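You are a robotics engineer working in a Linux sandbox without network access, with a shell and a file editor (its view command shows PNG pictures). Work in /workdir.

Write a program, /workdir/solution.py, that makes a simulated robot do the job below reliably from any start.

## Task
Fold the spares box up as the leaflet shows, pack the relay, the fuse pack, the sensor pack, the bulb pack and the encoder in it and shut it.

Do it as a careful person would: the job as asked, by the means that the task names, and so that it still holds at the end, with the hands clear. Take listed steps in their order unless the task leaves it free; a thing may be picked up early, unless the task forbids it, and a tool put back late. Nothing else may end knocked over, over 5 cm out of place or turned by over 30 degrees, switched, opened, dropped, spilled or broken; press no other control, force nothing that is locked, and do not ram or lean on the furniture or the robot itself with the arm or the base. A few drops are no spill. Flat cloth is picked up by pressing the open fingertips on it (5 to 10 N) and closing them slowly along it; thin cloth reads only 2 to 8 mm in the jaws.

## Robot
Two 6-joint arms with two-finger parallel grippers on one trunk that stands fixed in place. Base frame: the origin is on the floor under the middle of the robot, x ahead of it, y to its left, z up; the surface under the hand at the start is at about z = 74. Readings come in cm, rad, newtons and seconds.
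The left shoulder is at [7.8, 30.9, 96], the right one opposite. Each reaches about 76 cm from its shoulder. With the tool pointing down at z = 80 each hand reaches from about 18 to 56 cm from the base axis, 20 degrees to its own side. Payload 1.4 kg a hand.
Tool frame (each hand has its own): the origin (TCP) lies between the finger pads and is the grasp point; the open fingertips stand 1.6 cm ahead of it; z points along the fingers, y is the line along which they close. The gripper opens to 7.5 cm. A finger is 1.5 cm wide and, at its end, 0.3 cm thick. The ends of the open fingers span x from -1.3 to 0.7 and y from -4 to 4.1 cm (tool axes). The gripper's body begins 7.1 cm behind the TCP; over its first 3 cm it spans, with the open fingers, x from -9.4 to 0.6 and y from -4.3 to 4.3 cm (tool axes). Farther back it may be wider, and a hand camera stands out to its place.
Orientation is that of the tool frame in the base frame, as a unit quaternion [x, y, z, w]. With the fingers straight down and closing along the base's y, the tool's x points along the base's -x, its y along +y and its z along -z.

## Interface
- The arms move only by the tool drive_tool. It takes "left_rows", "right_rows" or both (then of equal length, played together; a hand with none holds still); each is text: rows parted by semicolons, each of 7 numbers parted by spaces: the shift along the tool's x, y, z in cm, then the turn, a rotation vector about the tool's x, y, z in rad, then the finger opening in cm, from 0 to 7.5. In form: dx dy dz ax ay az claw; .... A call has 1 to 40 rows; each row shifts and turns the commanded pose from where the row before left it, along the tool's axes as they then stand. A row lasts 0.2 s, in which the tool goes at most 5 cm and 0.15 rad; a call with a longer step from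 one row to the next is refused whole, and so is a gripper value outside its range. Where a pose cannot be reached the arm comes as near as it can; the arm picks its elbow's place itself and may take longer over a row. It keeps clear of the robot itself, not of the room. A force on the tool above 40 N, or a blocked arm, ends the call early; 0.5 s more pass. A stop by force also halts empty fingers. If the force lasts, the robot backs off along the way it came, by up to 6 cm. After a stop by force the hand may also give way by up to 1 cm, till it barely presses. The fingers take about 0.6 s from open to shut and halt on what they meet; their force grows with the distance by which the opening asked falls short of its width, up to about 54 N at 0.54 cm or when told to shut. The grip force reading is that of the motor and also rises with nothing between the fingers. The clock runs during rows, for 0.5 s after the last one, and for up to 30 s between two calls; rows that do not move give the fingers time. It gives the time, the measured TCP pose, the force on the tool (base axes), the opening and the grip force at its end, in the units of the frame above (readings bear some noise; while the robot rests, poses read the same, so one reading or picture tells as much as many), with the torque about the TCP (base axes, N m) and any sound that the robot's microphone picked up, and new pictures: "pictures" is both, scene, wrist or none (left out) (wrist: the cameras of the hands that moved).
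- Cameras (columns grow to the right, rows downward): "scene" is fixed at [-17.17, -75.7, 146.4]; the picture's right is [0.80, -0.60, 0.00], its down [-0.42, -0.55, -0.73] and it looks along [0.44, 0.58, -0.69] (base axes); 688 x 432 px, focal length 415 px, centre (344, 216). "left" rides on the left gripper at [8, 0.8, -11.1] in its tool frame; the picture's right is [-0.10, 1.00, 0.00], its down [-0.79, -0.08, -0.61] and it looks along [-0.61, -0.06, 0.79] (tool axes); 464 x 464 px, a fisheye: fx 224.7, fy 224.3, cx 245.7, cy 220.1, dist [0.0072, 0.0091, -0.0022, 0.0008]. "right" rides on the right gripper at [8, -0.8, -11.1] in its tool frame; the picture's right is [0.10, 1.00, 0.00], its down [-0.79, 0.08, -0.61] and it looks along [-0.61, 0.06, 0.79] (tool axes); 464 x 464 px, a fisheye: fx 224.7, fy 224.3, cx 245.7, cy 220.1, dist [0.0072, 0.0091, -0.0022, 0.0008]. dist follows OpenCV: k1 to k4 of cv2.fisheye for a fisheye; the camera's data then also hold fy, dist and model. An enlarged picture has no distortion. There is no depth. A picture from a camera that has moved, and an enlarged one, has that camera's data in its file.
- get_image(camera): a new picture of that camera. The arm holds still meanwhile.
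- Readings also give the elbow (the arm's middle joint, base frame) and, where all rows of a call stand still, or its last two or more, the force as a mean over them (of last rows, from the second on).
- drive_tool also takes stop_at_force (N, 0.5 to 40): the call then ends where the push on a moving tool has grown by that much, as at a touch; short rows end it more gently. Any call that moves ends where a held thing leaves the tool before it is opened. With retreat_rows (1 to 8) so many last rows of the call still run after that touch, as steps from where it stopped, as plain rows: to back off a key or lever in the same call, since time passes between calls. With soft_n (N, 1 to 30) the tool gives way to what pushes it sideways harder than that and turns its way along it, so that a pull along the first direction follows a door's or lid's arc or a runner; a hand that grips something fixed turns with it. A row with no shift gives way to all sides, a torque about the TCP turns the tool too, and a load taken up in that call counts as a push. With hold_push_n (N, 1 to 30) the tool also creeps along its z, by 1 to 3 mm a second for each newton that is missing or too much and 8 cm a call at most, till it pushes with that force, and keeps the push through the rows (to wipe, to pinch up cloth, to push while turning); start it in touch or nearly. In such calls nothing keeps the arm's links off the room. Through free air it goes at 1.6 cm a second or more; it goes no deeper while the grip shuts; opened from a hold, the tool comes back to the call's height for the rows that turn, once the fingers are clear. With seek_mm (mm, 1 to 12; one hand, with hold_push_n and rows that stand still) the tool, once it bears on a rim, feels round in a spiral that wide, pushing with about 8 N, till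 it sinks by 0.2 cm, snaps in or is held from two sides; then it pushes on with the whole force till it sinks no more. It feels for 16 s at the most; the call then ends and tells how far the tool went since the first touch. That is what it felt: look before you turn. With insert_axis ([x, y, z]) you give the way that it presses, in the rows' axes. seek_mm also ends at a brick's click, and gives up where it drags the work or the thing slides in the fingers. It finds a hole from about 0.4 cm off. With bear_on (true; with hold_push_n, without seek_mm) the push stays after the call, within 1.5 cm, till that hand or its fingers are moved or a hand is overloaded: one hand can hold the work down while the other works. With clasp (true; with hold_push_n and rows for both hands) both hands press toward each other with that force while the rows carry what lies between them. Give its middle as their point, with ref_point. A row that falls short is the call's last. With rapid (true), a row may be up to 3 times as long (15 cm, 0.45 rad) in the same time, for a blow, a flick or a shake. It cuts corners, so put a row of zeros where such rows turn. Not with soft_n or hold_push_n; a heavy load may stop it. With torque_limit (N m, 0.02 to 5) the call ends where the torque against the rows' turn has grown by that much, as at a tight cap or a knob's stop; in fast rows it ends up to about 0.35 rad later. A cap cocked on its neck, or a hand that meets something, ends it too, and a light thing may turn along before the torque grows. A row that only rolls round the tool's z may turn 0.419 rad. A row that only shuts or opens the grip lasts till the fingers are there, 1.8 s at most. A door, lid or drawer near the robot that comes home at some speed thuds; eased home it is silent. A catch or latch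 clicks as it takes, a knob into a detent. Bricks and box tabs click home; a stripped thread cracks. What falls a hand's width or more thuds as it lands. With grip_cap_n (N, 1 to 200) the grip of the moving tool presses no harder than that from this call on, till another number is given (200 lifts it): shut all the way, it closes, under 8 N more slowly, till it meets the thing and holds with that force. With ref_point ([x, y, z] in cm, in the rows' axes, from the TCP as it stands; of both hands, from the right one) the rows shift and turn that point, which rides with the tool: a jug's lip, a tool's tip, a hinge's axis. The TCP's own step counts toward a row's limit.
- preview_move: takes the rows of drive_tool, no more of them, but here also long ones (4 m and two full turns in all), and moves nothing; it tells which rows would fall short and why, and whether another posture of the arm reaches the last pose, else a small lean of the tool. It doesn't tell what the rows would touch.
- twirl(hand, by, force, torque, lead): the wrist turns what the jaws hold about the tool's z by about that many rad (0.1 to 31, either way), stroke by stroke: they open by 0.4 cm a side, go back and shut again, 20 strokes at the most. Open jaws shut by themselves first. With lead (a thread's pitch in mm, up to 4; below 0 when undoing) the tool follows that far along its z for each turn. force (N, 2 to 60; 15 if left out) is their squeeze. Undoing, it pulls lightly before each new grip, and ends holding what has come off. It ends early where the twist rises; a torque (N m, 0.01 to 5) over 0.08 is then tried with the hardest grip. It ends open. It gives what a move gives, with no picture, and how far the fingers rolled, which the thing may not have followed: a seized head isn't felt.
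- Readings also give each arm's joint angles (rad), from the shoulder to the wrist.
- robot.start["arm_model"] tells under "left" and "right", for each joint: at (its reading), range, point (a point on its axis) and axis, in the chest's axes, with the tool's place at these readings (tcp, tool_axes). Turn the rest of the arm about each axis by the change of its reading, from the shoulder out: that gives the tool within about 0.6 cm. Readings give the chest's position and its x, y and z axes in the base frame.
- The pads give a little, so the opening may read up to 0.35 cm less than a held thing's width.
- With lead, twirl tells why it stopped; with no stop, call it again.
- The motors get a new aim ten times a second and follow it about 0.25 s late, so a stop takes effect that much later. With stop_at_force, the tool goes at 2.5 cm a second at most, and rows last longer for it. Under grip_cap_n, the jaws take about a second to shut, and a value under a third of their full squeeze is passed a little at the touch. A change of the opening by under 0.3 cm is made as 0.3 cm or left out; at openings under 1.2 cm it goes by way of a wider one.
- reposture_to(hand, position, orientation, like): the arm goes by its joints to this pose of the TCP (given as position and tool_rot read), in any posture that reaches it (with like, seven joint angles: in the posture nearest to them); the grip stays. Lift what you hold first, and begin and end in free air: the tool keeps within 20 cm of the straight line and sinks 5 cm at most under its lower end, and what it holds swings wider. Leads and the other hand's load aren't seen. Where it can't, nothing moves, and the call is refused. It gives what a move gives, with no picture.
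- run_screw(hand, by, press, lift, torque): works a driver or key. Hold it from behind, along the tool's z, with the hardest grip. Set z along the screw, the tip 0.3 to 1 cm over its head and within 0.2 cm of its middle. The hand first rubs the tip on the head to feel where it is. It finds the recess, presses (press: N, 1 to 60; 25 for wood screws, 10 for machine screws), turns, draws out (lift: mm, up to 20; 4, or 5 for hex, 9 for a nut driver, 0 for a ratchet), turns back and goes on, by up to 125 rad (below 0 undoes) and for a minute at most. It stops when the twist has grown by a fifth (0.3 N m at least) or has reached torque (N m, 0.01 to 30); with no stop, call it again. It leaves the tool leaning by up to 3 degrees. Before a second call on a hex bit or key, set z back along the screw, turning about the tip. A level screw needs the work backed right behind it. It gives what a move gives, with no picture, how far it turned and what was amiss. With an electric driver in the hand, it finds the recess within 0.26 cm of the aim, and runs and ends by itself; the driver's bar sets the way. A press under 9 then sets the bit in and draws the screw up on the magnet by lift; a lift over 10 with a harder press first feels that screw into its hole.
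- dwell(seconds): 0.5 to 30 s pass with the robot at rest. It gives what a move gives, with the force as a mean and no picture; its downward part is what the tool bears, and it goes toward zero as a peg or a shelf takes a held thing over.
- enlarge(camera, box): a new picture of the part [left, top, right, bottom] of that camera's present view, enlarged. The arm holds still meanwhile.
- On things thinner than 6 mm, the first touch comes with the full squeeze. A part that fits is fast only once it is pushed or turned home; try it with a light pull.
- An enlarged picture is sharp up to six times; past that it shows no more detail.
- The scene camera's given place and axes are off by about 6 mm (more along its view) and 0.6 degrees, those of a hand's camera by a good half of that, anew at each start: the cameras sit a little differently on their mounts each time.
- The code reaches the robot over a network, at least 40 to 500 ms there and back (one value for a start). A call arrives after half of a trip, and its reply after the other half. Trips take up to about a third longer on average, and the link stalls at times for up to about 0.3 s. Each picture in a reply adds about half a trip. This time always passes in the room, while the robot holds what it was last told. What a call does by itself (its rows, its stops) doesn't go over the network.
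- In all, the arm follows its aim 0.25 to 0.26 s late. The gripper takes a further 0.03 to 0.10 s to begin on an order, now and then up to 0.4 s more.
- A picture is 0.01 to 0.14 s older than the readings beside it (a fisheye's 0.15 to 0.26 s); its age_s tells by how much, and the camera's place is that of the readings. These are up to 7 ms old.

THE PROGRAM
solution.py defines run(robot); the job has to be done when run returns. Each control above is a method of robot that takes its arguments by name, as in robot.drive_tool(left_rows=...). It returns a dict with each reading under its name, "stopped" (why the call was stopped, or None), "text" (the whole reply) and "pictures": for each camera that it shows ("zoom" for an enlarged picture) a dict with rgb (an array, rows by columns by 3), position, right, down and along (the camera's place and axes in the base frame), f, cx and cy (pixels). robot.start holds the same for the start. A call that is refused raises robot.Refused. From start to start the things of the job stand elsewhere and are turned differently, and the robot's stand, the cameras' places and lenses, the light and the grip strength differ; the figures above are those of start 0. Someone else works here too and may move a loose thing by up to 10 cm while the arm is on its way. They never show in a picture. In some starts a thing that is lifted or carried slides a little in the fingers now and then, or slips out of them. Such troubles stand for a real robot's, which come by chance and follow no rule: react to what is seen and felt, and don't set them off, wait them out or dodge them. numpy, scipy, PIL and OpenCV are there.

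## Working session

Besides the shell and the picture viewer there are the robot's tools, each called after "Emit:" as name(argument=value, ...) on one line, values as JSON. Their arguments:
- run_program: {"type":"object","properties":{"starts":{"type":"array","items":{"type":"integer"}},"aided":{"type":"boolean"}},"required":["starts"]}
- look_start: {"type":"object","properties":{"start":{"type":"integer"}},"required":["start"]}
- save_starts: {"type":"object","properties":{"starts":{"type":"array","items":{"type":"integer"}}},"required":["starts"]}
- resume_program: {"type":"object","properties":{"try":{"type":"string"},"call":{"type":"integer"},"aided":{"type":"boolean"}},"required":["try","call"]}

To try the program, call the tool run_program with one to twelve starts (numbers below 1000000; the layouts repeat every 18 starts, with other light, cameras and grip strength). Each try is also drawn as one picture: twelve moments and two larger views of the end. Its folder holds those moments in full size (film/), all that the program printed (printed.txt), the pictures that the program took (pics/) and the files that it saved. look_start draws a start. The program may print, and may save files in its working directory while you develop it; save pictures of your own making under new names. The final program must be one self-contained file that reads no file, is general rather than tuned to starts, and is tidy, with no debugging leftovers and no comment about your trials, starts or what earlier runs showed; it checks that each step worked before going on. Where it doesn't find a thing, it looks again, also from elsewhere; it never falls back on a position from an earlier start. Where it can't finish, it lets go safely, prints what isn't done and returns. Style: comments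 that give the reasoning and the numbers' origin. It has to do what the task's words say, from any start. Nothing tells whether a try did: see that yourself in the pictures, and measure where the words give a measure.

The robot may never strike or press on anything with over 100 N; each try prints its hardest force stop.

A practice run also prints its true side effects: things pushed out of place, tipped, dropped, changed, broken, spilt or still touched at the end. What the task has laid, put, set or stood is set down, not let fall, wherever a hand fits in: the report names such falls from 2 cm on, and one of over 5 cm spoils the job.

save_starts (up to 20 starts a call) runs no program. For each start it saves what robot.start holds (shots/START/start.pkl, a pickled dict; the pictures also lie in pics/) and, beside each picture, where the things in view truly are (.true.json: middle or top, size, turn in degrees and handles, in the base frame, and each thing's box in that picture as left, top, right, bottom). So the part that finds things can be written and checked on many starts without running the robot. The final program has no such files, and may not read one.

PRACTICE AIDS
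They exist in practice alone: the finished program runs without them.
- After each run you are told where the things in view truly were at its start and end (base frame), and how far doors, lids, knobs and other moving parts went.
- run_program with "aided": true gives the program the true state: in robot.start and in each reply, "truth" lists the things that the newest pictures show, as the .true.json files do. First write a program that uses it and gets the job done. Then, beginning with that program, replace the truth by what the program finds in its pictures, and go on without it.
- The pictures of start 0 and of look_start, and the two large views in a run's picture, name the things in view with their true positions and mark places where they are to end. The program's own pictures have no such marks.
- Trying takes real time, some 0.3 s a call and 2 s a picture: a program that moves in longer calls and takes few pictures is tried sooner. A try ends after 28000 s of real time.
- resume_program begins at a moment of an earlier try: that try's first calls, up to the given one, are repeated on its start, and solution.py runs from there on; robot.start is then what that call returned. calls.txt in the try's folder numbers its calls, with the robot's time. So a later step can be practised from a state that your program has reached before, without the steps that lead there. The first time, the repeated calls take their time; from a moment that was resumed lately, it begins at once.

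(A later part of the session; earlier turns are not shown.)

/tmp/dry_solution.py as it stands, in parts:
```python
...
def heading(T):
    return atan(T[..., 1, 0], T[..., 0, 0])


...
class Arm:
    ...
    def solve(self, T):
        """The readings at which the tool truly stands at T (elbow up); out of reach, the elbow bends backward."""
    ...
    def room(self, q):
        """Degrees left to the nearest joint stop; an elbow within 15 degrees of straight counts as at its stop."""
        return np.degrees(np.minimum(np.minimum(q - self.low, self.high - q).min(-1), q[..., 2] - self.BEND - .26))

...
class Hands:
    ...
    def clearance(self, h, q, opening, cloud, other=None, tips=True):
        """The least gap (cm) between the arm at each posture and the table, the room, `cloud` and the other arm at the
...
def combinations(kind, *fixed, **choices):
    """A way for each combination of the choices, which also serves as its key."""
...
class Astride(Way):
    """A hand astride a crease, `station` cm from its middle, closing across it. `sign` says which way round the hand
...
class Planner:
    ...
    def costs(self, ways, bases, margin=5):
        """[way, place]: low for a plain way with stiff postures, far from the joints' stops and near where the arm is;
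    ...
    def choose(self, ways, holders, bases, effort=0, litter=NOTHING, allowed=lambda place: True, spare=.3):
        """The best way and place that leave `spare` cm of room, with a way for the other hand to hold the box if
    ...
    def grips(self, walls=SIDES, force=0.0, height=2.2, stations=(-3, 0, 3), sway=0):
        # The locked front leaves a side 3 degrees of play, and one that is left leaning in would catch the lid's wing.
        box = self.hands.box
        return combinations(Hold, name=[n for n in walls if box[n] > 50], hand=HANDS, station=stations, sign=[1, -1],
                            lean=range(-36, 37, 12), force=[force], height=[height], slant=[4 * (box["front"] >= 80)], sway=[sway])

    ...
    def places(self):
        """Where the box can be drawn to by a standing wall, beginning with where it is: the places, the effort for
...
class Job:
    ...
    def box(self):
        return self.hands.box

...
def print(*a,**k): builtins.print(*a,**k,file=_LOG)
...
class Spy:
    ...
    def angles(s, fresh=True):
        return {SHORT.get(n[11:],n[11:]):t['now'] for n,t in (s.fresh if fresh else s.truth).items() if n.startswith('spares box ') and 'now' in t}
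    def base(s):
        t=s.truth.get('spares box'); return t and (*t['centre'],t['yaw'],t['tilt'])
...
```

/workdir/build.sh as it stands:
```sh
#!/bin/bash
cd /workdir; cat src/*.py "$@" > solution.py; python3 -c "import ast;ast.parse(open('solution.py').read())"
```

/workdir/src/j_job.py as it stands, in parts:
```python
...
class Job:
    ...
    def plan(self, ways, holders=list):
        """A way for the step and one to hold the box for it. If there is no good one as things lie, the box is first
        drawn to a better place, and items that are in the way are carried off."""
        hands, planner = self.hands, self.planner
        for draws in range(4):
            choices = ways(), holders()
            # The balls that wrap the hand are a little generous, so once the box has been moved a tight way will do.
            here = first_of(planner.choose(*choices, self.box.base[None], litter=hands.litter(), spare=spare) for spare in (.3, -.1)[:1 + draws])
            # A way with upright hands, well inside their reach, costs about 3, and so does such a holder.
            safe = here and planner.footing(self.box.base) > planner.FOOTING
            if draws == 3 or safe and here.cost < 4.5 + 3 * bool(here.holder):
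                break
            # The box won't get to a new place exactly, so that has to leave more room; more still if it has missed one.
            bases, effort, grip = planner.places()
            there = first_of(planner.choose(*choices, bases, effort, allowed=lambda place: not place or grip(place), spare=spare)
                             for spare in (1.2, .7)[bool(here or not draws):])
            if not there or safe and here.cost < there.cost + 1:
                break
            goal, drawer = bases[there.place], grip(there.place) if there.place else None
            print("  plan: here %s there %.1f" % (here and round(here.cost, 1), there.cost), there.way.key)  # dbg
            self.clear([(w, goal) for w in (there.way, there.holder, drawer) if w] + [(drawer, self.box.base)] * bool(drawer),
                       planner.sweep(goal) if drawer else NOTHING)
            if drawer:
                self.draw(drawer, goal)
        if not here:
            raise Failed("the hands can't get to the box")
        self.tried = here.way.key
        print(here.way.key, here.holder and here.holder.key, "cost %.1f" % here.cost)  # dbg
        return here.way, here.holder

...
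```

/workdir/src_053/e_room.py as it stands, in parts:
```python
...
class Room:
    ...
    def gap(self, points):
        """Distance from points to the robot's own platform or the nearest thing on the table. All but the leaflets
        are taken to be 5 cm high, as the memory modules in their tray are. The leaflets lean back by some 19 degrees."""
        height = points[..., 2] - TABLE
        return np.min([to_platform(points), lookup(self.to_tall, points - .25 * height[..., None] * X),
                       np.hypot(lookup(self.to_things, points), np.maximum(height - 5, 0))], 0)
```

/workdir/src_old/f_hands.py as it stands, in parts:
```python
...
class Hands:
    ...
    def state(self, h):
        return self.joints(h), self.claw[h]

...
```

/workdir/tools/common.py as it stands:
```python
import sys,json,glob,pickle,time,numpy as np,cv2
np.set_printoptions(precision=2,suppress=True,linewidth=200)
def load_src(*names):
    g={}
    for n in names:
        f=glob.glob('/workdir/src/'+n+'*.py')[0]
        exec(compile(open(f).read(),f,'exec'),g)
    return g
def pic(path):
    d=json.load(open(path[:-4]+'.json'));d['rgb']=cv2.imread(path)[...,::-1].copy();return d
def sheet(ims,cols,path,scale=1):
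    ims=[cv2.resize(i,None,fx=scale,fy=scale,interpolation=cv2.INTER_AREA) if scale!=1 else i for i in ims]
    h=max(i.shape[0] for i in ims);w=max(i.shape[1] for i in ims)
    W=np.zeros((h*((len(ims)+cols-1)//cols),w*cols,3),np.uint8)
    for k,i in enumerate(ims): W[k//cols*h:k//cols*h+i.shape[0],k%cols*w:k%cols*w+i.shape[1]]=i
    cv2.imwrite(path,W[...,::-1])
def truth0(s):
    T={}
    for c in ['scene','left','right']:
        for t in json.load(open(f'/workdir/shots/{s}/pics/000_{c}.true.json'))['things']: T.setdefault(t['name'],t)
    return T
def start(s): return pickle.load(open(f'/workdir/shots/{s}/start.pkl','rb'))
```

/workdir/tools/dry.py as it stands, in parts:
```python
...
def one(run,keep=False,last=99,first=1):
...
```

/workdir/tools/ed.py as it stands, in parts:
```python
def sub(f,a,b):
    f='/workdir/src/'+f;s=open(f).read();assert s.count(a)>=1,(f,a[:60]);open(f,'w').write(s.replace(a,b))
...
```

```bash
cd /workdir/tools && cat dry.py; ls /tmp/dry* 2>/dev/null | head
```

```text
"""dry run with a fake robot: python3 dry.py RUN... (old survey runs) or new checkpoints"""
from common import *
import os,sys,io,builtins,traceback
import i2
from multiprocessing import Pool
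src=''.join(open(f).read() for f in sorted(glob.glob('/workdir/src/*.py')))+open('/workdir/dev3/hooks.py').read()
open('/tmp/dry_solution.py','w').write(src)
def one(run,keep=False,last=99,first=1):
    os.chdir('/workdir/tools')
    s=int(run.split('start')[1]);new=glob.glob(f'/workdir/runs/{run}/ck_*_s1.pkl')
    if not new: V,blank,s,arms=i2.views(run)
    os.makedirs(f'/tmp/dry/{run}',exist_ok=True);os.chdir(f'/tmp/dry/{run}')
    g={};exec(compile(src,'/tmp/dry_solution.py','exec'),g);G=type('G',(),g);pr=g['print']
    class Refused(Exception): pass
    class Fake:
        def __init__(f): f.start=start(s);f.Refused=Refused;f.t=0;f.cpu=time.process_time();f.maxcpu=0
        def tick(f,dt):
            c=time.process_time()-f.cpu;f.maxcpu=max(f.maxcpu,c);f.t+=dt+.3+min(c,30);f.cpu=time.process_time()
            if c>8: pr('      CPU %.0f'%c)
            return dict(time_s=f.t,stopped=None,text='')
        def drive_tool(f,left_rows=None,right_rows=None,**k):
            r=np.array([[float(v) for v in row.split()] for row in (left_rows or right_rows).split(';')])
            assert len(r)<=40 and np.isfinite(r).all() and G.norm(r[:,:3]).max()<=5 and G.norm(r[:,3:6]).max()<=.15 and 0<=r[:,6].min() and r[:,6].max()<=7.5,(r,)
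            return f.tick(.2*len(r)+.5)
        def reposture_to(f,**k): return f.tick(1.5)
        def dwell(f,seconds): return f.tick(seconds)
    fake=Fake();spy=G.Spy(fake)
    if new:
        job=G.revive(pickle.load(open(new[0],'rb')),spy);H=job.hands
        if not hasattr(H.room,'to_doubt'):
            import ck
            V=ck.survey_views(run)[1];os.chdir(f'/tmp/dry/{run}')
            for v in V: v.__class__=G.View
            H.room=G.Room(V,H.box,H.loose)
    else:
        job=G.Job(spy);H=job.hands
        for h in G.HANDS: H.arm[h].cal=arms[h].cal
        H.box=G.Box(blank.base)
        V=[(lambda v:(v.__setattr__('__class__',G.View),v)[1])(v) for v in V]
        H.room=G.Room(V,H.box)
        for name in G.SIZES:
            item=G.Item(name,G.pose(p=G.apply(H.box.base,-20*G.Y)))
            if not job.sight(V,item,anywhere=True): pr('NOT FOUND',name);continue
            H.loose.append(item)
        H.room=G.Room(V,H.box,H.loose)
    T=truth0(s)
    for i in H.loose: pr(i.name,i.T[:2,3],T.get(i.name,{}).get('centre'))
    pr('box',H.box.base[:2,3],G.heading(H.box.base))
    def setq(h,q): H.now[h+'_joint angles']=np.insert(q*H.arm[h].sign+H.arm[h].zero,2,0)
    state=dict(width=.3,angles={})
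    for h in G.HANDS: H.bias[h]*=0
    play=H.play
    def fplay(h,postures,claws=None,lead=0,**k):
        k.pop('pictures',0)
        q=np.reshape(postures,(-1,6))
        if H.arm[h].room(q).min()<-3: pr('      ROOM %.0f'%H.arm[h].room(q).min(),traceback.extract_stack(limit=4)[0].name,traceback.extract_stack(limit=4)[1].name)
        play(h,postures,claws,lead,**k)
        if not np.array_equal(q[-1],aim0[h]) or True:
            if postures is not prev[h]: setq(h,np.clip(q[-1],H.arm[h].low,H.arm[h].high))
        prev[h]=H.aim[h]
        H.now[h+'_opening']=max(H.claw[h],state['width'])
    aim0=dict(H.aim);prev=dict(H.aim);H.play=fplay
    H.picture=lambda h:(fake.tick(1),None)[1]
    def look(h,ranges={},slack=1.5,rival=None,sure=True):
        fake.tick(2);H.box=H.box.bent(state['angles']);state['angles']={};return True
    job.look=look;job.notice=lambda v:None;job.sight=lambda *a,**k:True
    def after(name,f):
        old=getattr(job,name)
        def new(*a,**k):
            r=old(*a,**k);f(*a,**k);return r
        setattr(job,name,new)
    after('lift',lambda way,force:state['angles'].update({'top':12,'inner':12} if way.name=='top' else {way.name:36}))
    after('hook',lambda way,force,last:state['angles'].update({way.name:(88 if way.angle>70 else 84) if last>149 else 81}))
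    after('rock',lambda way:state['angles'].update(dict.fromkeys(G.FRONT[:3]+G.SIDES+G.EARS[2:],90)))
    after('seat',lambda:setattr(H,'clicks',2))
    carry=job.carry
    def fcarry(item,way,*a,**k):
        state['width']=way.width
        try: carry(item,way,*a,**k)
        finally: state['width']=.3
    job.carry=fcarry
    def tuck(way):
        for l,o in((way.NEAR+1,6.6),(way.LANDS+3,4)): H.follow(way.hand,H.box.base@way.tuck(l,o),o)
        H.follow(way.hand,H.box.base@[G.raised(way.path[-1],up) for up in (0,2,8)],7.5)
    job.tuck=tuck;job.tell=lambda *a:None
    g['save']=lambda job,tag:pr('CK',tag,'%.0fs'%fake.t) or ims.append(G.room_picture(H,None)[:180,20:260])
    ims=[G.room_picture(H,None)[:180,20:260]]
    if keep and last==1: return G,job
    try: G.proceed(job,first,last);H.retire();out='ok'
    except Exception as e: pr(traceback.format_exc()[-1500:]);out=repr(e)
    if keep: return G,job
    g['_LOG'].close();log=open('log.txt').read();sheet([i[...,::-1] for i in ims],5,'rooms.png',1.5)
    return '%s %s t=%.0f maxcpu %.0f draws %d carries %d rakes %d fails %d room %d'%(run,out[:150],fake.t,fake.maxcpu,log.count('\ndraw'),log.count('\ncarry'),log.count('\nrake'),log.count('FAILED'),log.count('ROOM'))
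if __name__=='__main__':
    runs=sys.argv[1:] or i2.RUNS
    for r in Pool(2).imap(one,runs): print(r,flush=True)
/tmp/dry_solution.py

/tmp/dry:
036_start17
036_start3
036_start5
036_start8
045_start0
045_start1
045_start11
```

```bash
cd /workdir/tools && cut -c1-200 /tmp/dry/053_start4/log.txt | grep -vE "^    goal|holder at" | tail -60
```

```text
===== turning the ears in
('Poke', 'right back ear', 'right', 60, 0.33, 1) ('Press', (0, -10.5, 0.15), 'left', 15, 0, -45) cost 5.4
  plan: here None there 6.0 ('Poke', 'left front ear', 'left', -30, 0, 1)
carry relay ('Carry', 'right', 0, 0, 3) [27.45 -3.93] -> [ 32. -56.]
   seen off by [0. 0.] -0 at [27.5 -3.9] 42 true None
   width 2.80 tip [ 0.3  -0.    0.45]
   put off by [-0. -0.] at [ 32. -56.] 135 true None
draw ('Hold', 'right side', 'right', 3, -1, 0, 0.0, 2.2, np.int64(0), 0) [ 36.5 -17.5] -145
('Poke', 'left front ear', 'left', -30, 0, 1) ('Press', (4, 4, 0.15), 'right', 0, 0, 45) cost 3.5
  plan: here None there 7.4 ('Poke', 'right front ear', 'left', -60, 0, 0.35)
carry fuse pack ('Carry', 'left', 0, 0, 3) [41.43  3.3 ] -> [26. 26.]
   seen off by [0. 0.] -0 at [41.4  3.3] 2 true None
   width 3.00 tip [ 0.33 -0.02  0.43]
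   put off by [0.02 0.06] at [25.9 26. ] 90 true None
draw ('Hold', 'right side', 'right', 3, -1, 0, 0.0, 2.2, np.int64(0), 0) [ 41. -15.] -152
('Poke', 'right front ear', 'left', -60, 0, 0.35) ('Press', (0, 4, 0.15), 'right', 15, 32, 0) cost 5.5
  plan: here None there 8.6 ('Poke', 'left back ear', 'right', 0, 0.66, 0.35)
carry encoder ('Carry', 'right', 0, 0, 3) [31.76  6.7 ] -> [ 38. -52.]
   seen off by [0. 0.] 0 at [31.8  6.7] 0 true None
   width 3.80 tip [ 0.3  -0.    0.45]
   put off by [ 0. -0.] at [ 38. -52.] 90 true None
draw ('Hold', 'left side', 'right', 3, 1, 0, 0.0, 2.2, np.int64(0), 0) [32.  -7.5] -159
('Poke', 'left back ear', 'right', 0, 0.66, 0.35) ('Press', (0, -10.5, 0.15), 'left', 0, -32, -90) cost 6.0
CK s3 513s
   cpu 29
===== raising the front wall and locking it over the ears
  plan: here None there 4.1 ('Fold', 'top', 1, 49, 'right', 1, -15)
draw ('Hold', 'left side', 'right', 3, 1, 0, 0.0, 2.2, np.int64(0), 0) [ 41.  -17.5] -159
('Fold', 'top', 1, 49, 'right', 1, -15) None cost 2.8
   FAILED the hands can't get to the box
   FAILED the hands can't get to the box
   FAILED the hands can't get to the box
   FAILED the hands can't get to the box
   FAILED the hands can't get to the box
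   FAILED the hands can't get to the box
   FAILED the hands can't get to the box
   FAILED the hands can't get to the box
Traceback (most recent call last):
  File "/workdir/tools/dry.py", line 89, in one
    try: G.proceed(job,first,last);H.retire();out='ok'
         ~~~~~~~~~^^^^^^^^^^^^^^^^
  File "/tmp/dry_solution.py", line 2405, in proceed
    step()
    ~~~~^^
  File "/tmp/dry_solution.py", line 2025, in close_front
    self.until(lambda: self.box["front"] >= 80 and (hands.clicks >= 2 or len(presses) > 5), once, review, 8)
    ~~~~~~~~~~^^^^^^^^^^^^^^^^^^^^^^^^^^^^^^^^^^^^^^^^^^^^^^^^^^^^^^^^^^^^^^^^^^^^^^^^^^^^^^^^^^^^^^^^^^^^^^
  File "/tmp/dry_solution.py", line 1577, in until
    step()
    ~~~~^^
  File "/tmp/dry_solution.py", line 2012, in once
    self.roll()
    ~~~~~~~~~^^
  File "/tmp/dry_solution.py", line 1973, in roll
    self.plan(*choices)
    ~~~~~~~~~^^^^^^^^^^
  File "/tmp/dry_solution.py", line 1702, in plan
    raise Failed("the hands can't get to the box")
Failed: the hands can't get to the box
```

View /tmp/dry/053_start4/rooms.png

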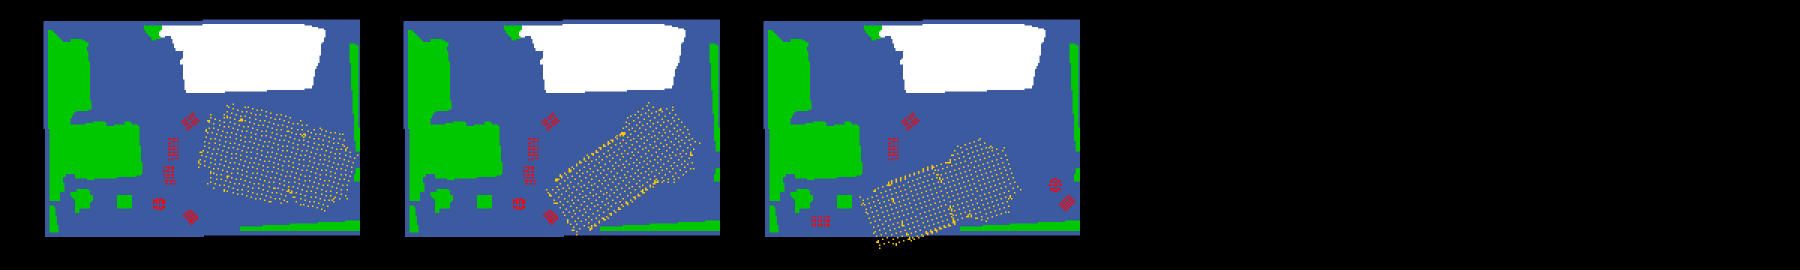

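```bash
cd /workdir/tools && export OMP_NUM_THREADS=1 OPENBLAS_NUM_THREADS=1 && cat > /tmp/x.py <<'E'
import dry,pickle,time,numpy as np,itertools
G,job=dry.one('053_start4',keep=True,last=4)
H=job.hands;P=job.planner
print(job.box.base[:2,3],G.heading(job.box.base),job.box.angles.round())
ways=G.combinations(G.Roll,job.box,station=[-2,0,2],tilt=[-50],**G.Astride.CHOICES)
hold=P.grips(force=18.0,sway=11)
bases,effort,grip=P.places()
print(len(bases))
for spare in (1.2,.7,.3,-.1):
    t=time.time()
    p=P.choose(ways,hold,bases,effort,allowed=lambda b:not b or grip(b),spare=spare)
    print(spare,p and (p.way.key,p.holder.key,bases[p.place][:2,3],G.heading(bases[p.place]),p.cost),time.time()-t)
for m in (11,8,5):
    c=P.costs(ways,bases,m);print(m,np.isfinite(c).any(0).sum(),np.isfinite(c).sum())
c=P.costs(ways,bases,8)
w,b=np.nonzero(np.isfinite(c))
g=np.array([P.gap(ways[i],bases[j]) for i,j in zip(w,b)][:3000]);print(np.percentile(g,[50,90,99,100]))
for k in np.argsort(-g)[:15]: print(ways[w[k]].key,bases[b[k]][:2,3],round(G.heading(bases[b[k]])),g[k].round(1),c[w[k],b[k]].round(1),grip(b[k]) is not None)
pickle.dump(G.state(job) if hasattr(G,'state') else None,open('/tmp/st4.pkl','wb'))
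E
PYTHONPATH=.:$PYTHONPATH python /tmp/x.py 2>&1 | tail -30; cat ../src/e_room.py | head -90
```

```text
[ 41.  -17.5] -158.9999880447215 [ 0. -0. 12. 12.  0.  0. -0. 81. 82. 82.  0. -0. 81. 82. 82. -0. -0.]
422
1.2 None 4.488130331039429
0.7 None 7.694906711578369
0.3 (('Roll', 2, -50, 'left', 1, -30), ('Hold', 'left side', 'right', 0, 1, 24, 18.0, 2.2, np.int64(0), 11), array([ 42.5, -15. ]), np.float64(-173.0), np.float64(7.555310298562816)) 2.3363397121429443
-0.1 (('Roll', 0, -50, 'left', 1, -30), ('Hold', 'left side', 'right', 0, 1, 24, 18.0, 2.2, np.int64(0), 11), array([ 42.5, -15. ]), np.float64(-173.0), np.float64(7.448405262933688)) 3.168273448944092
11 96 221
8 121 300
5 145 406
[0.5  1.92 2.04 2.04]
('Roll', 0, -50, 'right', 1, -15) [ 42.5 -25. ] -159 2.0 1.5 True
('Roll', 0, -50, 'right', 1, -15) [ 42.5 -22.5] -159 2.0 2.0 True
('Roll', 0, -50, 'right', 1, -15) [ 44.  -22.5] -159 2.0 2.0 True
('Roll', 0, -50, 'right', 1, -15) [ 45.5 -22.5] -159 2.0 2.0 True
('Roll', 0, -50, 'right', 1, -15) [ 47.  -22.5] -159 2.0 2.1 True
('Roll', 0, -50, 'right', 1, -30) [ 47.  -22.5] -159 1.9 1.7 True
('Roll', 0, -50, 'right', 1, -30) [ 45.5 -22.5] -159 1.9 1.7 True
('Roll', 0, -50, 'right', 1, -30) [ 44.  -22.5] -159 1.9 1.7 True
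('Roll', 0, -50, 'right', 1, -30) [ 44. -25.] -166 1.9 1.7 True
('Roll', 0, -50, 'right', 1, -30) [ 47. -25.] -166 1.9 1.7 True
('Roll', 0, -50, 'right', 1, -30) [ 47. -20.] -159 1.9 1.7 True
('Roll', 0, -50, 'right', 1, -30) [ 45.5 -25. ] -166 1.9 1.7 True
('Roll', 0, -50, 'right', 1, -30) [ 45.5 -20. ] -159 1.9 1.7 True
('Roll', 0, -50, 'right', 1, -30) [ 44. -20.] -159 1.9 1.7 True
('Roll', 0, -50, 'right', 1, -30) [ 41.  -22.5] -166 1.9 1.9 True


# ---------------------------------------------------------------------------------------------------- the items
# Length, width and height, measured on pictures. The encoder is round.
SIZES = {"relay": (3.6, 2.8, 2.2), "fuse pack": (5.5, 3, 1.8), "sensor pack": (6.6, 3, 2.2), "bulb pack": (4.8, 3.4, 2),
         "encoder": (3.8, 3.8, 2.4)}


class Item:
    """A thing to pack; T is the pose of the middle of its foot."""

    def __init__(self, name, T=None):
        self.name, self.T, self.size = name, T, np.array(SIZES[name])
        self.bother = 1.2              # what a plan pays for having to carry this item out of its way
        grid = np.array(list(itertools.product(np.linspace(-1, 1, 7), np.linspace(-1, 1, 5), (0, 1, 2))))
        if name == "encoder":
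            grid[:, :2] /= np.maximum(norm(grid[:, :2]), 1)[:, None]
        self.points = grid * self.size / 2

    def cloud(self):
        return apply(self.T, self.points)


def likeness(view, name, box, others):
    """Where the picture has this item's own colour, and how much each pixel speaks for the item (1) or for the table
    or card round it (-1). The packs have white labels; the encoder is dark grey, with glare and white print, so it
    is not looked for where the `others` (the other items' points) are."""
    warm, green = view.warm, view.green
    # Light from the card dulls the blue of a pack in the box, but there it can't be taken for the table's blue.
    covered = lambda clouds: filled(warm.shape, [cv2.convexHull(view.pixel(cloud).astype(np.float32)) for cloud in clouds]) > 0
    boxed = covered([apply(box.base, list(itertools.product(np.linspace(-9, 9, 5), np.linspace(-7.4, 7.4, 5), (0, 2.4))))])
    colours = {"relay": (warm > .2) & (green > -.09), "fuse pack": (warm > .1) & (green < -.07),
               "sensor pack": warm < np.where(boxed, -.07, -.26), "bulb pack": green > .06}
    coloured = np.any(list(colours.values()), 0)
    # Shadows leave some half of the light round them. Where two colours meet, a thin band may look like table or card.
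    level = view.light / (cv2.medianBlur(np.clip(view.light, 1, 255).astype(np.uint8), 61))
    ground = sum(cv2.morphologyEx(np.uint8(mask & ~coloured & (level > .48)), cv2.MORPH_OPEN, np.ones((4, 4)))
                 for mask in (warm < -.08, warm > .045)) > 0
    shown = ~view.blind & ~(covered(others if name == "encoder" else []) & ~ground)
    own = colours.get(name, ~ground & ~coloured) & shown
    return own, (np.where(ground, -1, own | ~coloured & (name != "relay")) * shown).astype(np.float32)


def spot(view, name, box, others, wanted):
    """The places, among those that `wanted` allows, where the picture shows the item, with how well: up to 2 if the
    item's outline is full of it and has only table or card round it."""
    own, fits = likeness(view, name, box, others)
    item, cell, half = Item(name), .12, 70
    count, _, stats, middles = cv2.connectedComponentsWithStats(cv2.morphologyEx(own.astype(np.uint8), cv2.MORPH_CLOSE, np.ones((5, 5))))
    patch = np.stack([*np.meshgrid(*[cell * np.arange(-half, half + 1)] * 2), np.zeros((2 * half + 1,) * 2)], -1)
    found = []
    for k in range(1, count):
        ray = view.ray(middles[k])
        seed = view.at_height(ray, TABLE + item.size[2] / 2) - item.size[2] / 2 * Z
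        scale = view.focal[0] / norm(seed - view.T[:3, 3])
        share = stats[k, cv2.CC_STAT_AREA] / scale ** 2 / item.size[:2].prod()
        if ray[2] > -.35 or scale < 3 or not (.4 if name in ("relay", "encoder") else .06) < share < 2.2 or not wanted(seed):
            continue
        # The picture and the item's outline are both cast on the table, where a shift is all that is left to find.
        middle = view.at_height(ray, TABLE)
        px, best = view.pixel(middle + patch), (-np.inf,)
        seen = sample(fits, px)
        for yaws in ([0],) if name == "encoder" else (np.arange(0, 180, 12), np.arange(-8, 9, 2)):
            for yaw in yaws + (best[1] if len(best) > 1 else 0) * np.ones(1):
                cast = view.at_height(unit(apply(pose(turn(Z, yaw), seed), item.points) - view.T[:3, 3]), TABLE)
                shape = filled((101, 101), [cv2.convexHull(((cast - middle)[:, :2] / cell + 50).astype(np.float32))])
                ring = cv2.dilate(shape, np.ones((11, 11))) - shape
                score = cv2.matchTemplate(seen, shape / shape.sum() - ring / ring.sum(), cv2.TM_CCORR)
                _, top, _, (x, y) = cv2.minMaxLoc(score)
                if top > best[0]:
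                    best = (top, yaw, x, y, shape)
        quality, yaw, x, y, shape = best
        tint = (sample(own.astype(np.float32), px)[y:y + 101, x:x + 101] * shape).sum() / shape.sum()
        if quality > 1 and tint > (.45 if name in ("relay", "encoder") else .08):
            found.append((quality, scale, pose(turn(Z, yaw), seed + cell * np.array([x + 50 - half, y + 50 - half, 0]))))
    return found


def find_item(views, name, box, others, wanted, least):
    """The place that most pictures agree on, as the nearest of them shows it; None if none fits better than `least`."""
    found = [f for view in views for f in spot(view, name, box, others, wanted) if f[0] > least]
    if not found:
        return None
    places = np.array([T[:3, 3] for _, _, T in found])
    near = cdist(places, places) < 2.5
    group = near[(near @ [quality + .1 - least for quality, _, _ in found]).argmax()]
    return max(itertools.compress(found, group), key=lambda f: f[1] * (f[0] - 1))[2]


# ---------------------------------------------------------------------------------------------------- the room
```

```bash
cd /workdir && sed -n 88,140p src/e_room.py; ls runs | grep -E "start(4|22)$"; for r in $(ls runs | grep -E "^0(4[5-9]|5.)_start(4|22)$"); do echo $r; grep -E "'Roll'|=====|FAILED|ALL" runs/$r/log.txt | cut -c1-170; done | head -70
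```

```text
# ---------------------------------------------------------------------------------------------------- the room
def to_platform(points):
    """Distance to the plate that carries the arms (up to x = 15.5, z from 78 to 88.5), less the 1 cm that the robot
    itself keeps from it."""
    return np.hypot(np.maximum(points[..., 0] - 15.5, 0), np.maximum(abs(points[..., 2] - 83.25) - 5.25, 0)) - 1


class Room:
    """What stands on the table and has to stay. Only a cell that has shown the table's blue, or lay under the blank or
    an item, counts as free."""

    def __init__(self, views, blank, items=()):
        blue, white, seen = (np.zeros(GRID.shape[:2]) for _ in range(3))
        for v in views:
            px = v.pixel(GRID)
            # Far off, a pixel covers more than a cell, and small errors of the camera's angle count for much.
            valid = (sample(np.float32(~v.blind), px) > .9) & (norm(GRID - v.T[:3, 3]) < (65 if v.lens else 200))
            # The table's warmth is -0.15, or down to -0.09 in glare. Dark metal mirrors it, and gets to -0.10.
            warm, light = sample(v.warm, px), sample(v.light, px)
            blue += valid * (warm < np.interp(light, [30, 70, 85, 105], [-.08, -.105, -.11, -.08])) * (warm > -.24) * (abs(sample(v.green, px)) < .04) * (1 if v.lens else .6)
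            white += valid * (abs(warm) < .05) * (light > 140)
            seen += valid
        under = np.max([_inside(k, apply(inv(blank.base), GRID)) for k in range(len(NAMES))], 0) > -.7
        bare = ndimage.binary_opening(blue > np.clip(.3 * seen, np.minimum(1.5, .5 * seen), None), np.ones((3, 3)))
        patch, _ = ndimage.label(bare | under)
        bare &= patch == lookup(patch, blank.base[:3, 3])
        top = filled(bare.shape, [cv2.boxPoints(cv2.minAreaRect(np.argwhere(bare)[:, ::-1]))])
        self.inland = CELL * (ndimage.distance_transform_edt(top) - ndimage.distance_transform_edt(1 - top))
        for item in items:                 # seen aslant, an item hides some 2 cm of table behind it
            under |= cKDTree(item.cloud()).query(GRID, distance_upper_bound=3)[0] < 2.2
        self.things = ndimage.binary_opening((self.inland > 1.5) & ~bare & ~under, np.ones((3, 3)))
        # The leaflets are the only tall things: white from most sides, and far wider than any label.
        tall = ndimage.binary_opening(self.things & (white > .4 * seen), np.ones((7, 7)))
        tall = ndimage.binary_dilation(tall, iterations=16, mask=self.things)
        doubt = self.things | ndimage.binary_opening((blue < 2.5) & ~under, np.ones((3, 3)))
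        self.to_things, self.to_tall, self.to_doubt = (CELL * ndimage.distance_transform_edt(~mask) for mask in (self.things, tall, doubt))

    def gap(self, points):
        """Distance from points to the robot's own platform or the nearest thing on the table. All but the leaflets
        are taken to be 5 cm high, as the memory modules in their tray are. The leaflets lean back by some 19 degrees."""
        height = points[..., 2] - TABLE
        return np.min([to_platform(points), lookup(self.to_tall, points - .25 * height[..., None] * X),
                       np.hypot(lookup(self.to_things, points), np.maximum(height - 5, 0))], 0)
017_start4
045_start4
048_start4
049_start4
053_start4
045_start4
048_start4
===== finding the blank and the items
===== folding the sides up
   FAILED the left side does not stay up
   FAILED the left side does not stay up
===== turning the ears in
===== raising the front wall and locking it over the ears
  plan: here None there 5.3 ('Roll', 0, -50, 'left', 1, -30)
('Roll', 0, -50, 'left', 1, -30) ('Hold', 'left side', 'right', 3, -1, 36, 18.0, 2.2) cost 3.9
('Roll', 0, -50, 'left', 1, -30) ('Hold', 'left side', 'right', 3, -1, 36, 18.0, 2.2) cost 3.9
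===== folding the lid's wings and flap up
   FAILED the left wing does not stay up
   FAILED the left wing does not stay up
   FAILED the left wing does not stay up
===== raising the lid
===== packing the items
   FAILED the relay has been moved
===== shutting the lid
   FAILED the lid's flap does not go in
   FAILED the box can't be made out
   FAILED the lid's flap does not go in
   FAILED the lid's flap does not go in
   FAILED the lid does not stay shut
   FAILED the lid does not stay shut
    proceed(job,k);print('ALL DONE');builtins.print('ALL DONE',job.hands.clicks)
049_start4
===== finding the blank and the items
===== folding the sides up
   FAILED the box or an item has been moved
===== turning the ears in
===== raising the front wall and locking it over the ears
  plan: here None there 4.4 ('Roll', 2, -50, 'left', 1, -30)
('Roll', 2, -50, 'left', 1, -30) ('Hold', 'left side', 'right', 3, 1, 0, 18.0, 2.2) cost 3.4
('Roll', 2, -50, 'left', 1, -30) ('Hold', 'left side', 'right', 3, 1, 0, 18.0, 2.2) cost 3.3
===== folding the lid's wings and flap up
   FAILED the left wing does not stay up
   FAILED the right wing does not stay up
===== raising the lid
===== packing the items
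===== shutting the lid
   FAILED the lid's flap does not go in
ALL DONE
053_start4
===== finding the blank and the items
===== folding the sides up
===== turning the ears in
   FAILED the box can't be made out
    proceed(job,k,LAST);print('ALL DONE');builtins.print('ALL DONE',job.hands.clicks)
```

View /workdir/shots/4/pics/000_scene.png

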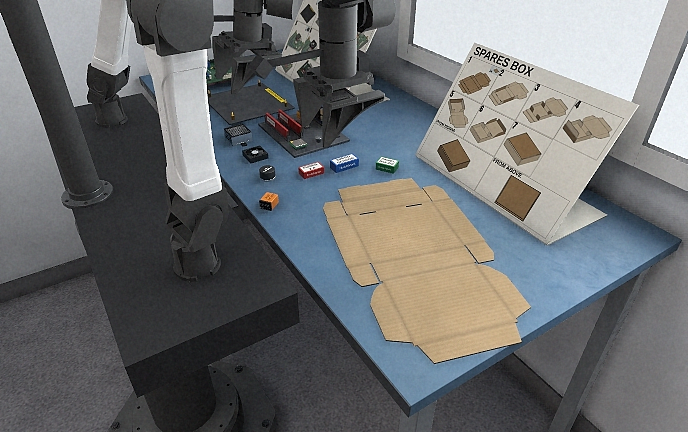

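```bash
cd /workdir/tools && export OMP_NUM_THREADS=1 OPENBLAS_NUM_THREADS=1 && cat > /tmp/x.py <<'E'
import dry,pickle,time,numpy as np,itertools
G,job=dry.one('053_start4',keep=True,last=4)
H=job.hands;P=job.planner
ways=[w for w in G.combinations(G.Roll,job.box,station=[-2,0,2],tilt=[-50],**G.Astride.CHOICES) if w.hand=='left']
bases,effort,grip=P.places()
print('y range',bases[:,1,3].min(),bases[:,1,3].max(),'x',bases[:,0,3].min(),bases[:,0,3].max(),sorted(set(np.round([G.heading(b) for b in bases]))))
c=P.costs(ways,bases,3)
w,b=np.nonzero(np.isfinite(c))
g=np.array([P.gap(ways[i],bases[j]) for i,j in zip(w,b)])
a=H.arm['left']
for k in np.argsort(-g)[:25]:
    q=a.solve(bases[b[k]]@ways[w[k]].poses)
    print(ways[w[k]].key,bases[b[k]][:2,3],round(G.heading(bases[b[k]])),g[k].round(1),c[w[k],b[k]].round(1),grip(b[k]) is not None,a.room(q).round(),H.clearance('left',q,ways[w[k]].openings,G.NOTHING,tips=False).round(1))
E
PYTHONPATH=.:$PYTHONPATH python /tmp/x.py 2>&1 | tail -30; grep -E "^draw" ../runs/049_start4/log.txt ../runs/048_start4/log.txt | cut -c1-160
```

```text
y range -25.0 -5.0 x 32.0 50.0 [np.float64(-180.0), np.float64(-173.0), np.float64(-166.0), np.float64(-159.0), np.float64(-152.0), np.float64(-145.0), np.float64(152.0), np.float64(159.0), np.float64(166.0), np.float64(173.0)]
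('Roll', 0, -50, 'left', 1, -30) [ 38. -20.] -173 1.8 4.1 True [29. 18. 21. 33. 46. 50. 53. 48. 34.  3.] [2.8 1.9 1.9 3.4 4.1 4.3 4.6 4.9 4.9 3.7]
('Roll', 0, -50, 'left', 1, -30) [ 39.5 -17.5] -173 1.6 2.1 True [28. 18. 21. 33. 45. 51. 56. 54. 41. 18.] [4.3 1.6 1.9 3.8 5.2 5.5 6.1 5.9 5.6 5.3]
('Roll', 2, -50, 'left', 1, -15) [ 38.  -17.5] -173 1.3 3.4 True [32. 32. 34. 39. 51. 54. 57. 48. 34.  4.] [2.8 1.5 2.  3.4 4.1 4.4 4.7 5.1 5.2 5.4]
('Roll', -2, -50, 'left', 1, -30) [ 38.  -17.5] -173 1.2 2.1 True [29. 19. 21. 33. 45. 51. 57. 53. 41. 18.] [4.8 1.2 1.9 3.8 5.2 5.5 6.2 5.9 5.6 5.3]
('Roll', -2, -50, 'left', 1, -30) [ 39.5 -17.5] -166 1.1 3.6 True [25. 15. 19. 31. 46. 47. 50. 49. 35.  5.] [3.4 1.1 1.9 3.8 5.2 5.5 6.2 5.9 5.6 5.3]
('Roll', 0, -50, 'left', 1, -30) [ 38.  -17.5] -173 1.1 2.2 True [25. 15. 18. 31. 44. 49. 55. 57. 44. 23.] [2.8 1.1 1.9 3.4 4.1 4.3 4.6 4.9 4.9 5.1]
('Roll', 0, -50, 'left', -1, 15) [ 41.  -12.5] -152 1.0 3.3 True [ 5.  5.  7.  9. 13. 13. 12. 13. 13.  5.] [4.2 1.  1.1 3.9 5.3 5.6 6.4 6.1 5.8 5.5]
('Roll', 0, -50, 'left', 1, -30) [ 41.  -17.5] -173 0.9 2.3 True [31. 21. 23. 34. 47. 52. 57. 50. 37. 13.] [5.6 0.9 1.8 3.8 5.2 5.5 6.2 5.9 5.6 5.3]
('Roll', 2, -50, 'left', 1, -30) [ 39.5 -20. ] -173 0.7 4.1 True [28. 17. 21. 33. 46. 49. 53. 48. 34.  3.] [2.3 1.9 1.9 2.9 3.7 3.9 4.1 4.4 4.4 3.7]
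('Roll', 2, -50, 'left', 1, -30) [ 45.5 -15. ] -166 0.7 2.8 True [28. 17. 20. 32. 46. 50. 53. 50. 36.  8.] [4.9 0.7 1.5 3.1 5.2 5.5 6.2 5.9 5.6 5.3]
('Roll', 2, -50, 'left', 1, -30) [ 39.5 -17.5] -173 0.7 2.3 True [25. 15. 18. 30. 44. 49. 54. 56. 44. 23.] [2.3 1.5 1.9 2.9 3.7 3.9 4.1 4.4 4.4 4.6]
('Roll', 2, -50, 'left', 1, -30) [ 41.  -17.5] -173 0.7 2.2 True [28. 17. 20. 32. 45. 50. 55. 54. 41. 19.] [3.8 1.8 1.9 3.8 5.2 5.4 5.6 5.9 5.6 5.3]
('Roll', 2, -50, 'left', 1, -30) [ 42.5 -17.5] -173 0.7 2.3 True [31. 20. 23. 34. 46. 52. 57. 51. 38. 13.] [5.3 1.2 1.9 3.8 5.2 5.5 6.2 5.9 5.6 5.3]
('Roll', 2, -50, 'left', 1, -30) [ 44.  -17.5] -173 0.7 3.3 True [34. 23. 25. 36. 48. 53. 58. 47. 34.  6.] [5.4 0.7 1.3 3.8 5.2 5.5 6.2 5.9 5.6 5.3]
('Roll', 2, -50, 'left', 1, -30) [ 41. -20.] -180 0.7 2.7 True [38. 27. 29. 39. 49. 54. 61. 47. 34.  9.] [5.5 1.  1.9 3.8 5.2 5.5 6.2 5.9 5.6 5.3]
('Roll', 2, -50, 'left', 1, -30) [ 39.5 -17.5] -180 0.7 2.0 True [32. 23. 24. 35. 45. 50. 62. 59. 48. 30.] [5.2 0.9 1.8 3.8 5.2 5.4 5.4 5.4 5.4 5.3]
('Roll', -2, -50, 'left', 1, -30) [ 38.  -17.5] -166 0.6 2.4 True [22. 12. 16. 30. 45. 46. 49. 50. 38. 12.] [1.9 1.1 1.9 3.1 4.6 5.  5.4 5.9 5.6 5.1]
('Roll', -2, -50, 'left', -1, -15) [ 41.  -17.5] -166 0.6 3.7 True [ 6.  6.  8.  9. 12. 11.  9.  9.  9.  3.] [4.6 1.5 1.5 3.4 4.8 5.  5.7 5.3 5.  4.7]
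('Roll', -2, -50, 'left', -1, -15) [ 41. -15.] -166 0.6 3.7 True [ 3.  3.  5.  7. 10. 10.  8.  7.  7.  8.] [4.3 1.3 1.5 3.4 4.8 5.  5.7 5.3 5.  4.7]
('Roll', 2, -50, 'left', 1, -30) [ 44. -20.] 173 0.5 4.0 True [52. 43. 43. 50. 57. 61. 63. 40. 29.  3.] [4.4 0.5 1.9 3.8 5.2 5.5 6.2 5.9 5.6 5.3]
('Roll', -2, -50, 'left', 1, -30) [ 39.5 -17.5] -173 0.5 2.4 True [32. 22. 24. 35. 47. 52. 58. 50. 37. 13.] [5.2 0.5 1.3 3.8 5.2 5.5 6.2 5.9 5.6 5.3]
('Roll', 0, -50, 'left', -1, -15) [ 47.  -12.5] -159 0.5 2.5 True [ 7.  7.  9. 10. 13. 13. 11. 10. 10. 10.] [4.  0.8 1.5 3.4 4.8 5.  5.7 5.3 5.  4.7]
('Roll', 2, -50, 'left', -1, 0) [ 44.  -12.5] -159 0.4 3.2 True [ 4.  4.  6.  8. 11. 11. 10. 10. 11. 11.] [4.2 0.4 1.4 3.8 5.2 5.4 6.3 6.  5.7 5.4]
('Roll', 0, -50, 'left', 1, -30) [ 44. -15.] -166 0.4 2.6 True [28. 17. 21. 33. 46. 50. 54. 50. 37. 10.] [4.7 0.4 0.9 2.7 5.2 5.5 6.2 5.9 5.6 5.3]
('Roll', -2, -50, 'left', 1, -30) [ 41. -15.] -166 0.4 2.3 True [25. 15. 18. 31. 44. 50. 53. 54. 41. 18.] [4.4 0.4 1.2 2.8 5.2 5.5 6.2 5.9 5.6 5.3]
../runs/049_start4/log.txt:draw ('Hold', 'right side', 'right', 3, -1, 0, 0.0, 2.2) [ 41. -25.] -152
../runs/049_start4/log.txt:draw ('Hold', 'left side', 'right', -3, 1, 0, 0.0, 2.2) [ 33.5 -17.5] -145
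../runs/049_start4/log.txt:draw ('Hold', 'left side', 'right', -3, -1, 0, 0.0, 2.2) [ 30.5 -20. ] -166
../runs/049_start4/log.txt:draw ('Hold', 'left side', 'right', 0, -1, 0, 0.0, 2.2) [ 32. -20.] 145
../runs/049_start4/log.txt:draw ('Hold', 'left side', 'right', -3, -1, 0, 0.0, 2.2) [ 38.  -27.5] -173
../runs/049_start4/log.txt:draw ('Hold', 'left side', 'right', -3, -1, 0, 0.0, 2.2) [ 36.5 -20. ] 166
../runs/049_start4/log.txt:draw ('Hold', 'left side', 'right', 0, -1, 0, 0.0, 2.2) [ 36.5 -22.5] -166
../runs/048_start4/log.txt:draw ('Hold', 'right side', 'right', 3, -1, 0, 0.0, 2.2) [ 41. -25.] -145
../runs/048_start4/log.txt:draw ('Hold', 'left side', 'right', -3, 1, 0, 0.0, 2.2) [ 33.5 -17.5] -145
../runs/048_start4/log.txt:draw ('Hold', 'left side', 'right', -3, -1, 0, 0.0, 2.2) [ 30.5 -20. ] -166
../runs/048_start4/log.txt:draw ('Hold', 'left side', 'right', -3, -1, 0, 0.0, 2.2) [ 32. -20.] 145
../runs/048_start4/log.txt:draw ('Hold', 'left side', 'right', -3, -1, 0, 0.0, 2.2) [ 38.  -27.5] -173
../runs/048_start4/log.txt:draw ('Hold', 'left side', 'right', -3, -1, 0, 0.0, 2.2) [ 33.5 -20. ] 166
../runs/048_start4/log.txt:draw ('Hold', 'right side', 'right', 0, 1, 0, 0.0, 2.2) [ 36.5 -17.5] -166
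../runs/048_start4/log.txt:draw ('Hold', 'left side', 'left', 0, 1, 0, 0.0, 2.2) [30.5  0. ] -180
../runs/048_start4/log.txt:draw ('Hold', 'left side', 'left', -3, 1, 0, 0.0, 2.2) [30.5 -2.5] 166
```

```bash
cd /workdir/tools && cat > /tmp/x.py <<'E'
from ed import *
sub('j_job.py','''                             for spare in (1.2, .7)[bool(here or not draws):])''','''                             for spare in ((.7,) if here else (1.2, .7, .3, 0)[not draws:]))''')
E
PYTHONPATH=.:$PYTHONPATH python /tmp/x.py; export OMP_NUM_THREADS=1 OPENBLAS_NUM_THREADS=1; timeout 500 python dry.py 053_start4 053_start11 053_start13 053_start14 053_start0 053_start7 053_start8 053_start10 050_start1 050_start3 050_start5 050_start6 050_start12 050_start16 050_start17 2>&1 | tail -16 | cut -c1-200; ls ../runs | grep -E "^05[0]"
```

```text
                               ~~~~~~~~^^^^^
  File "/workdir/tools/i2.py", line 7, in views
    c=pickle.load(open(glob.glob(d0+'ck_*_survey.pkl')[0],'rb'))[6];H=c[2]['hands'][2] if 'hands' in c[2] else c[2]
                       ~~~~~~~~~~~~~~~~~~~~~~~~~~~~~~~^^^
IndexError: list index out of range
"""

The above exception was the direct cause of the following exception:

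Traceback (most recent call last):
  File "/workdir/tools/dry.py", line 96, in <module>
    for r in Pool(2).imap(one,runs): print(r,flush=True)
             ~~~~~~~~~~~~^^^^^^^^^^
IndexError: list index out of range
050_start1
050_start11
050_start12
050_start13
050_start14
050_start15
050_start16
050_start17
050_start23
050_start27
050_start3
050_start6
```

```bash
cd /workdir && for r in 053_start4 053_start11 053_start13 053_start14 053_start0 053_start7 053_start8 053_start10 050_start1 050_start3; do echo $r $(grep -c FAILED /tmp/dry/$r/log.txt) $(grep -E "^CK" /tmp/dry/$r/log.txt | tail -1) $(stat -c %y /tmp/dry/$r/log.txt | cut -c12-19); done; ./build.sh dev3/hooks.py; rm -rf src_054; cp -r src src_054
```

```text
053_start4 0 CK s8 1310s 03:38:49
053_start11 0 CK s8 1188s 03:38:37
053_start13 0 CK s8 1232s 03:39:57
053_start14 0 CK s8 1384s 03:40:25
053_start0 0 CK s8 1334s 03:41:20
053_start7 0 CK s8 1225s 03:41:26
053_start8 0 CK s8 1199s 03:42:46
053_start10 0 CK s8 1268s 03:43:07
050_start1 0 CK s8 1260s 03:44:30
050_start3 0 CK s8 1138s 03:43:52
```

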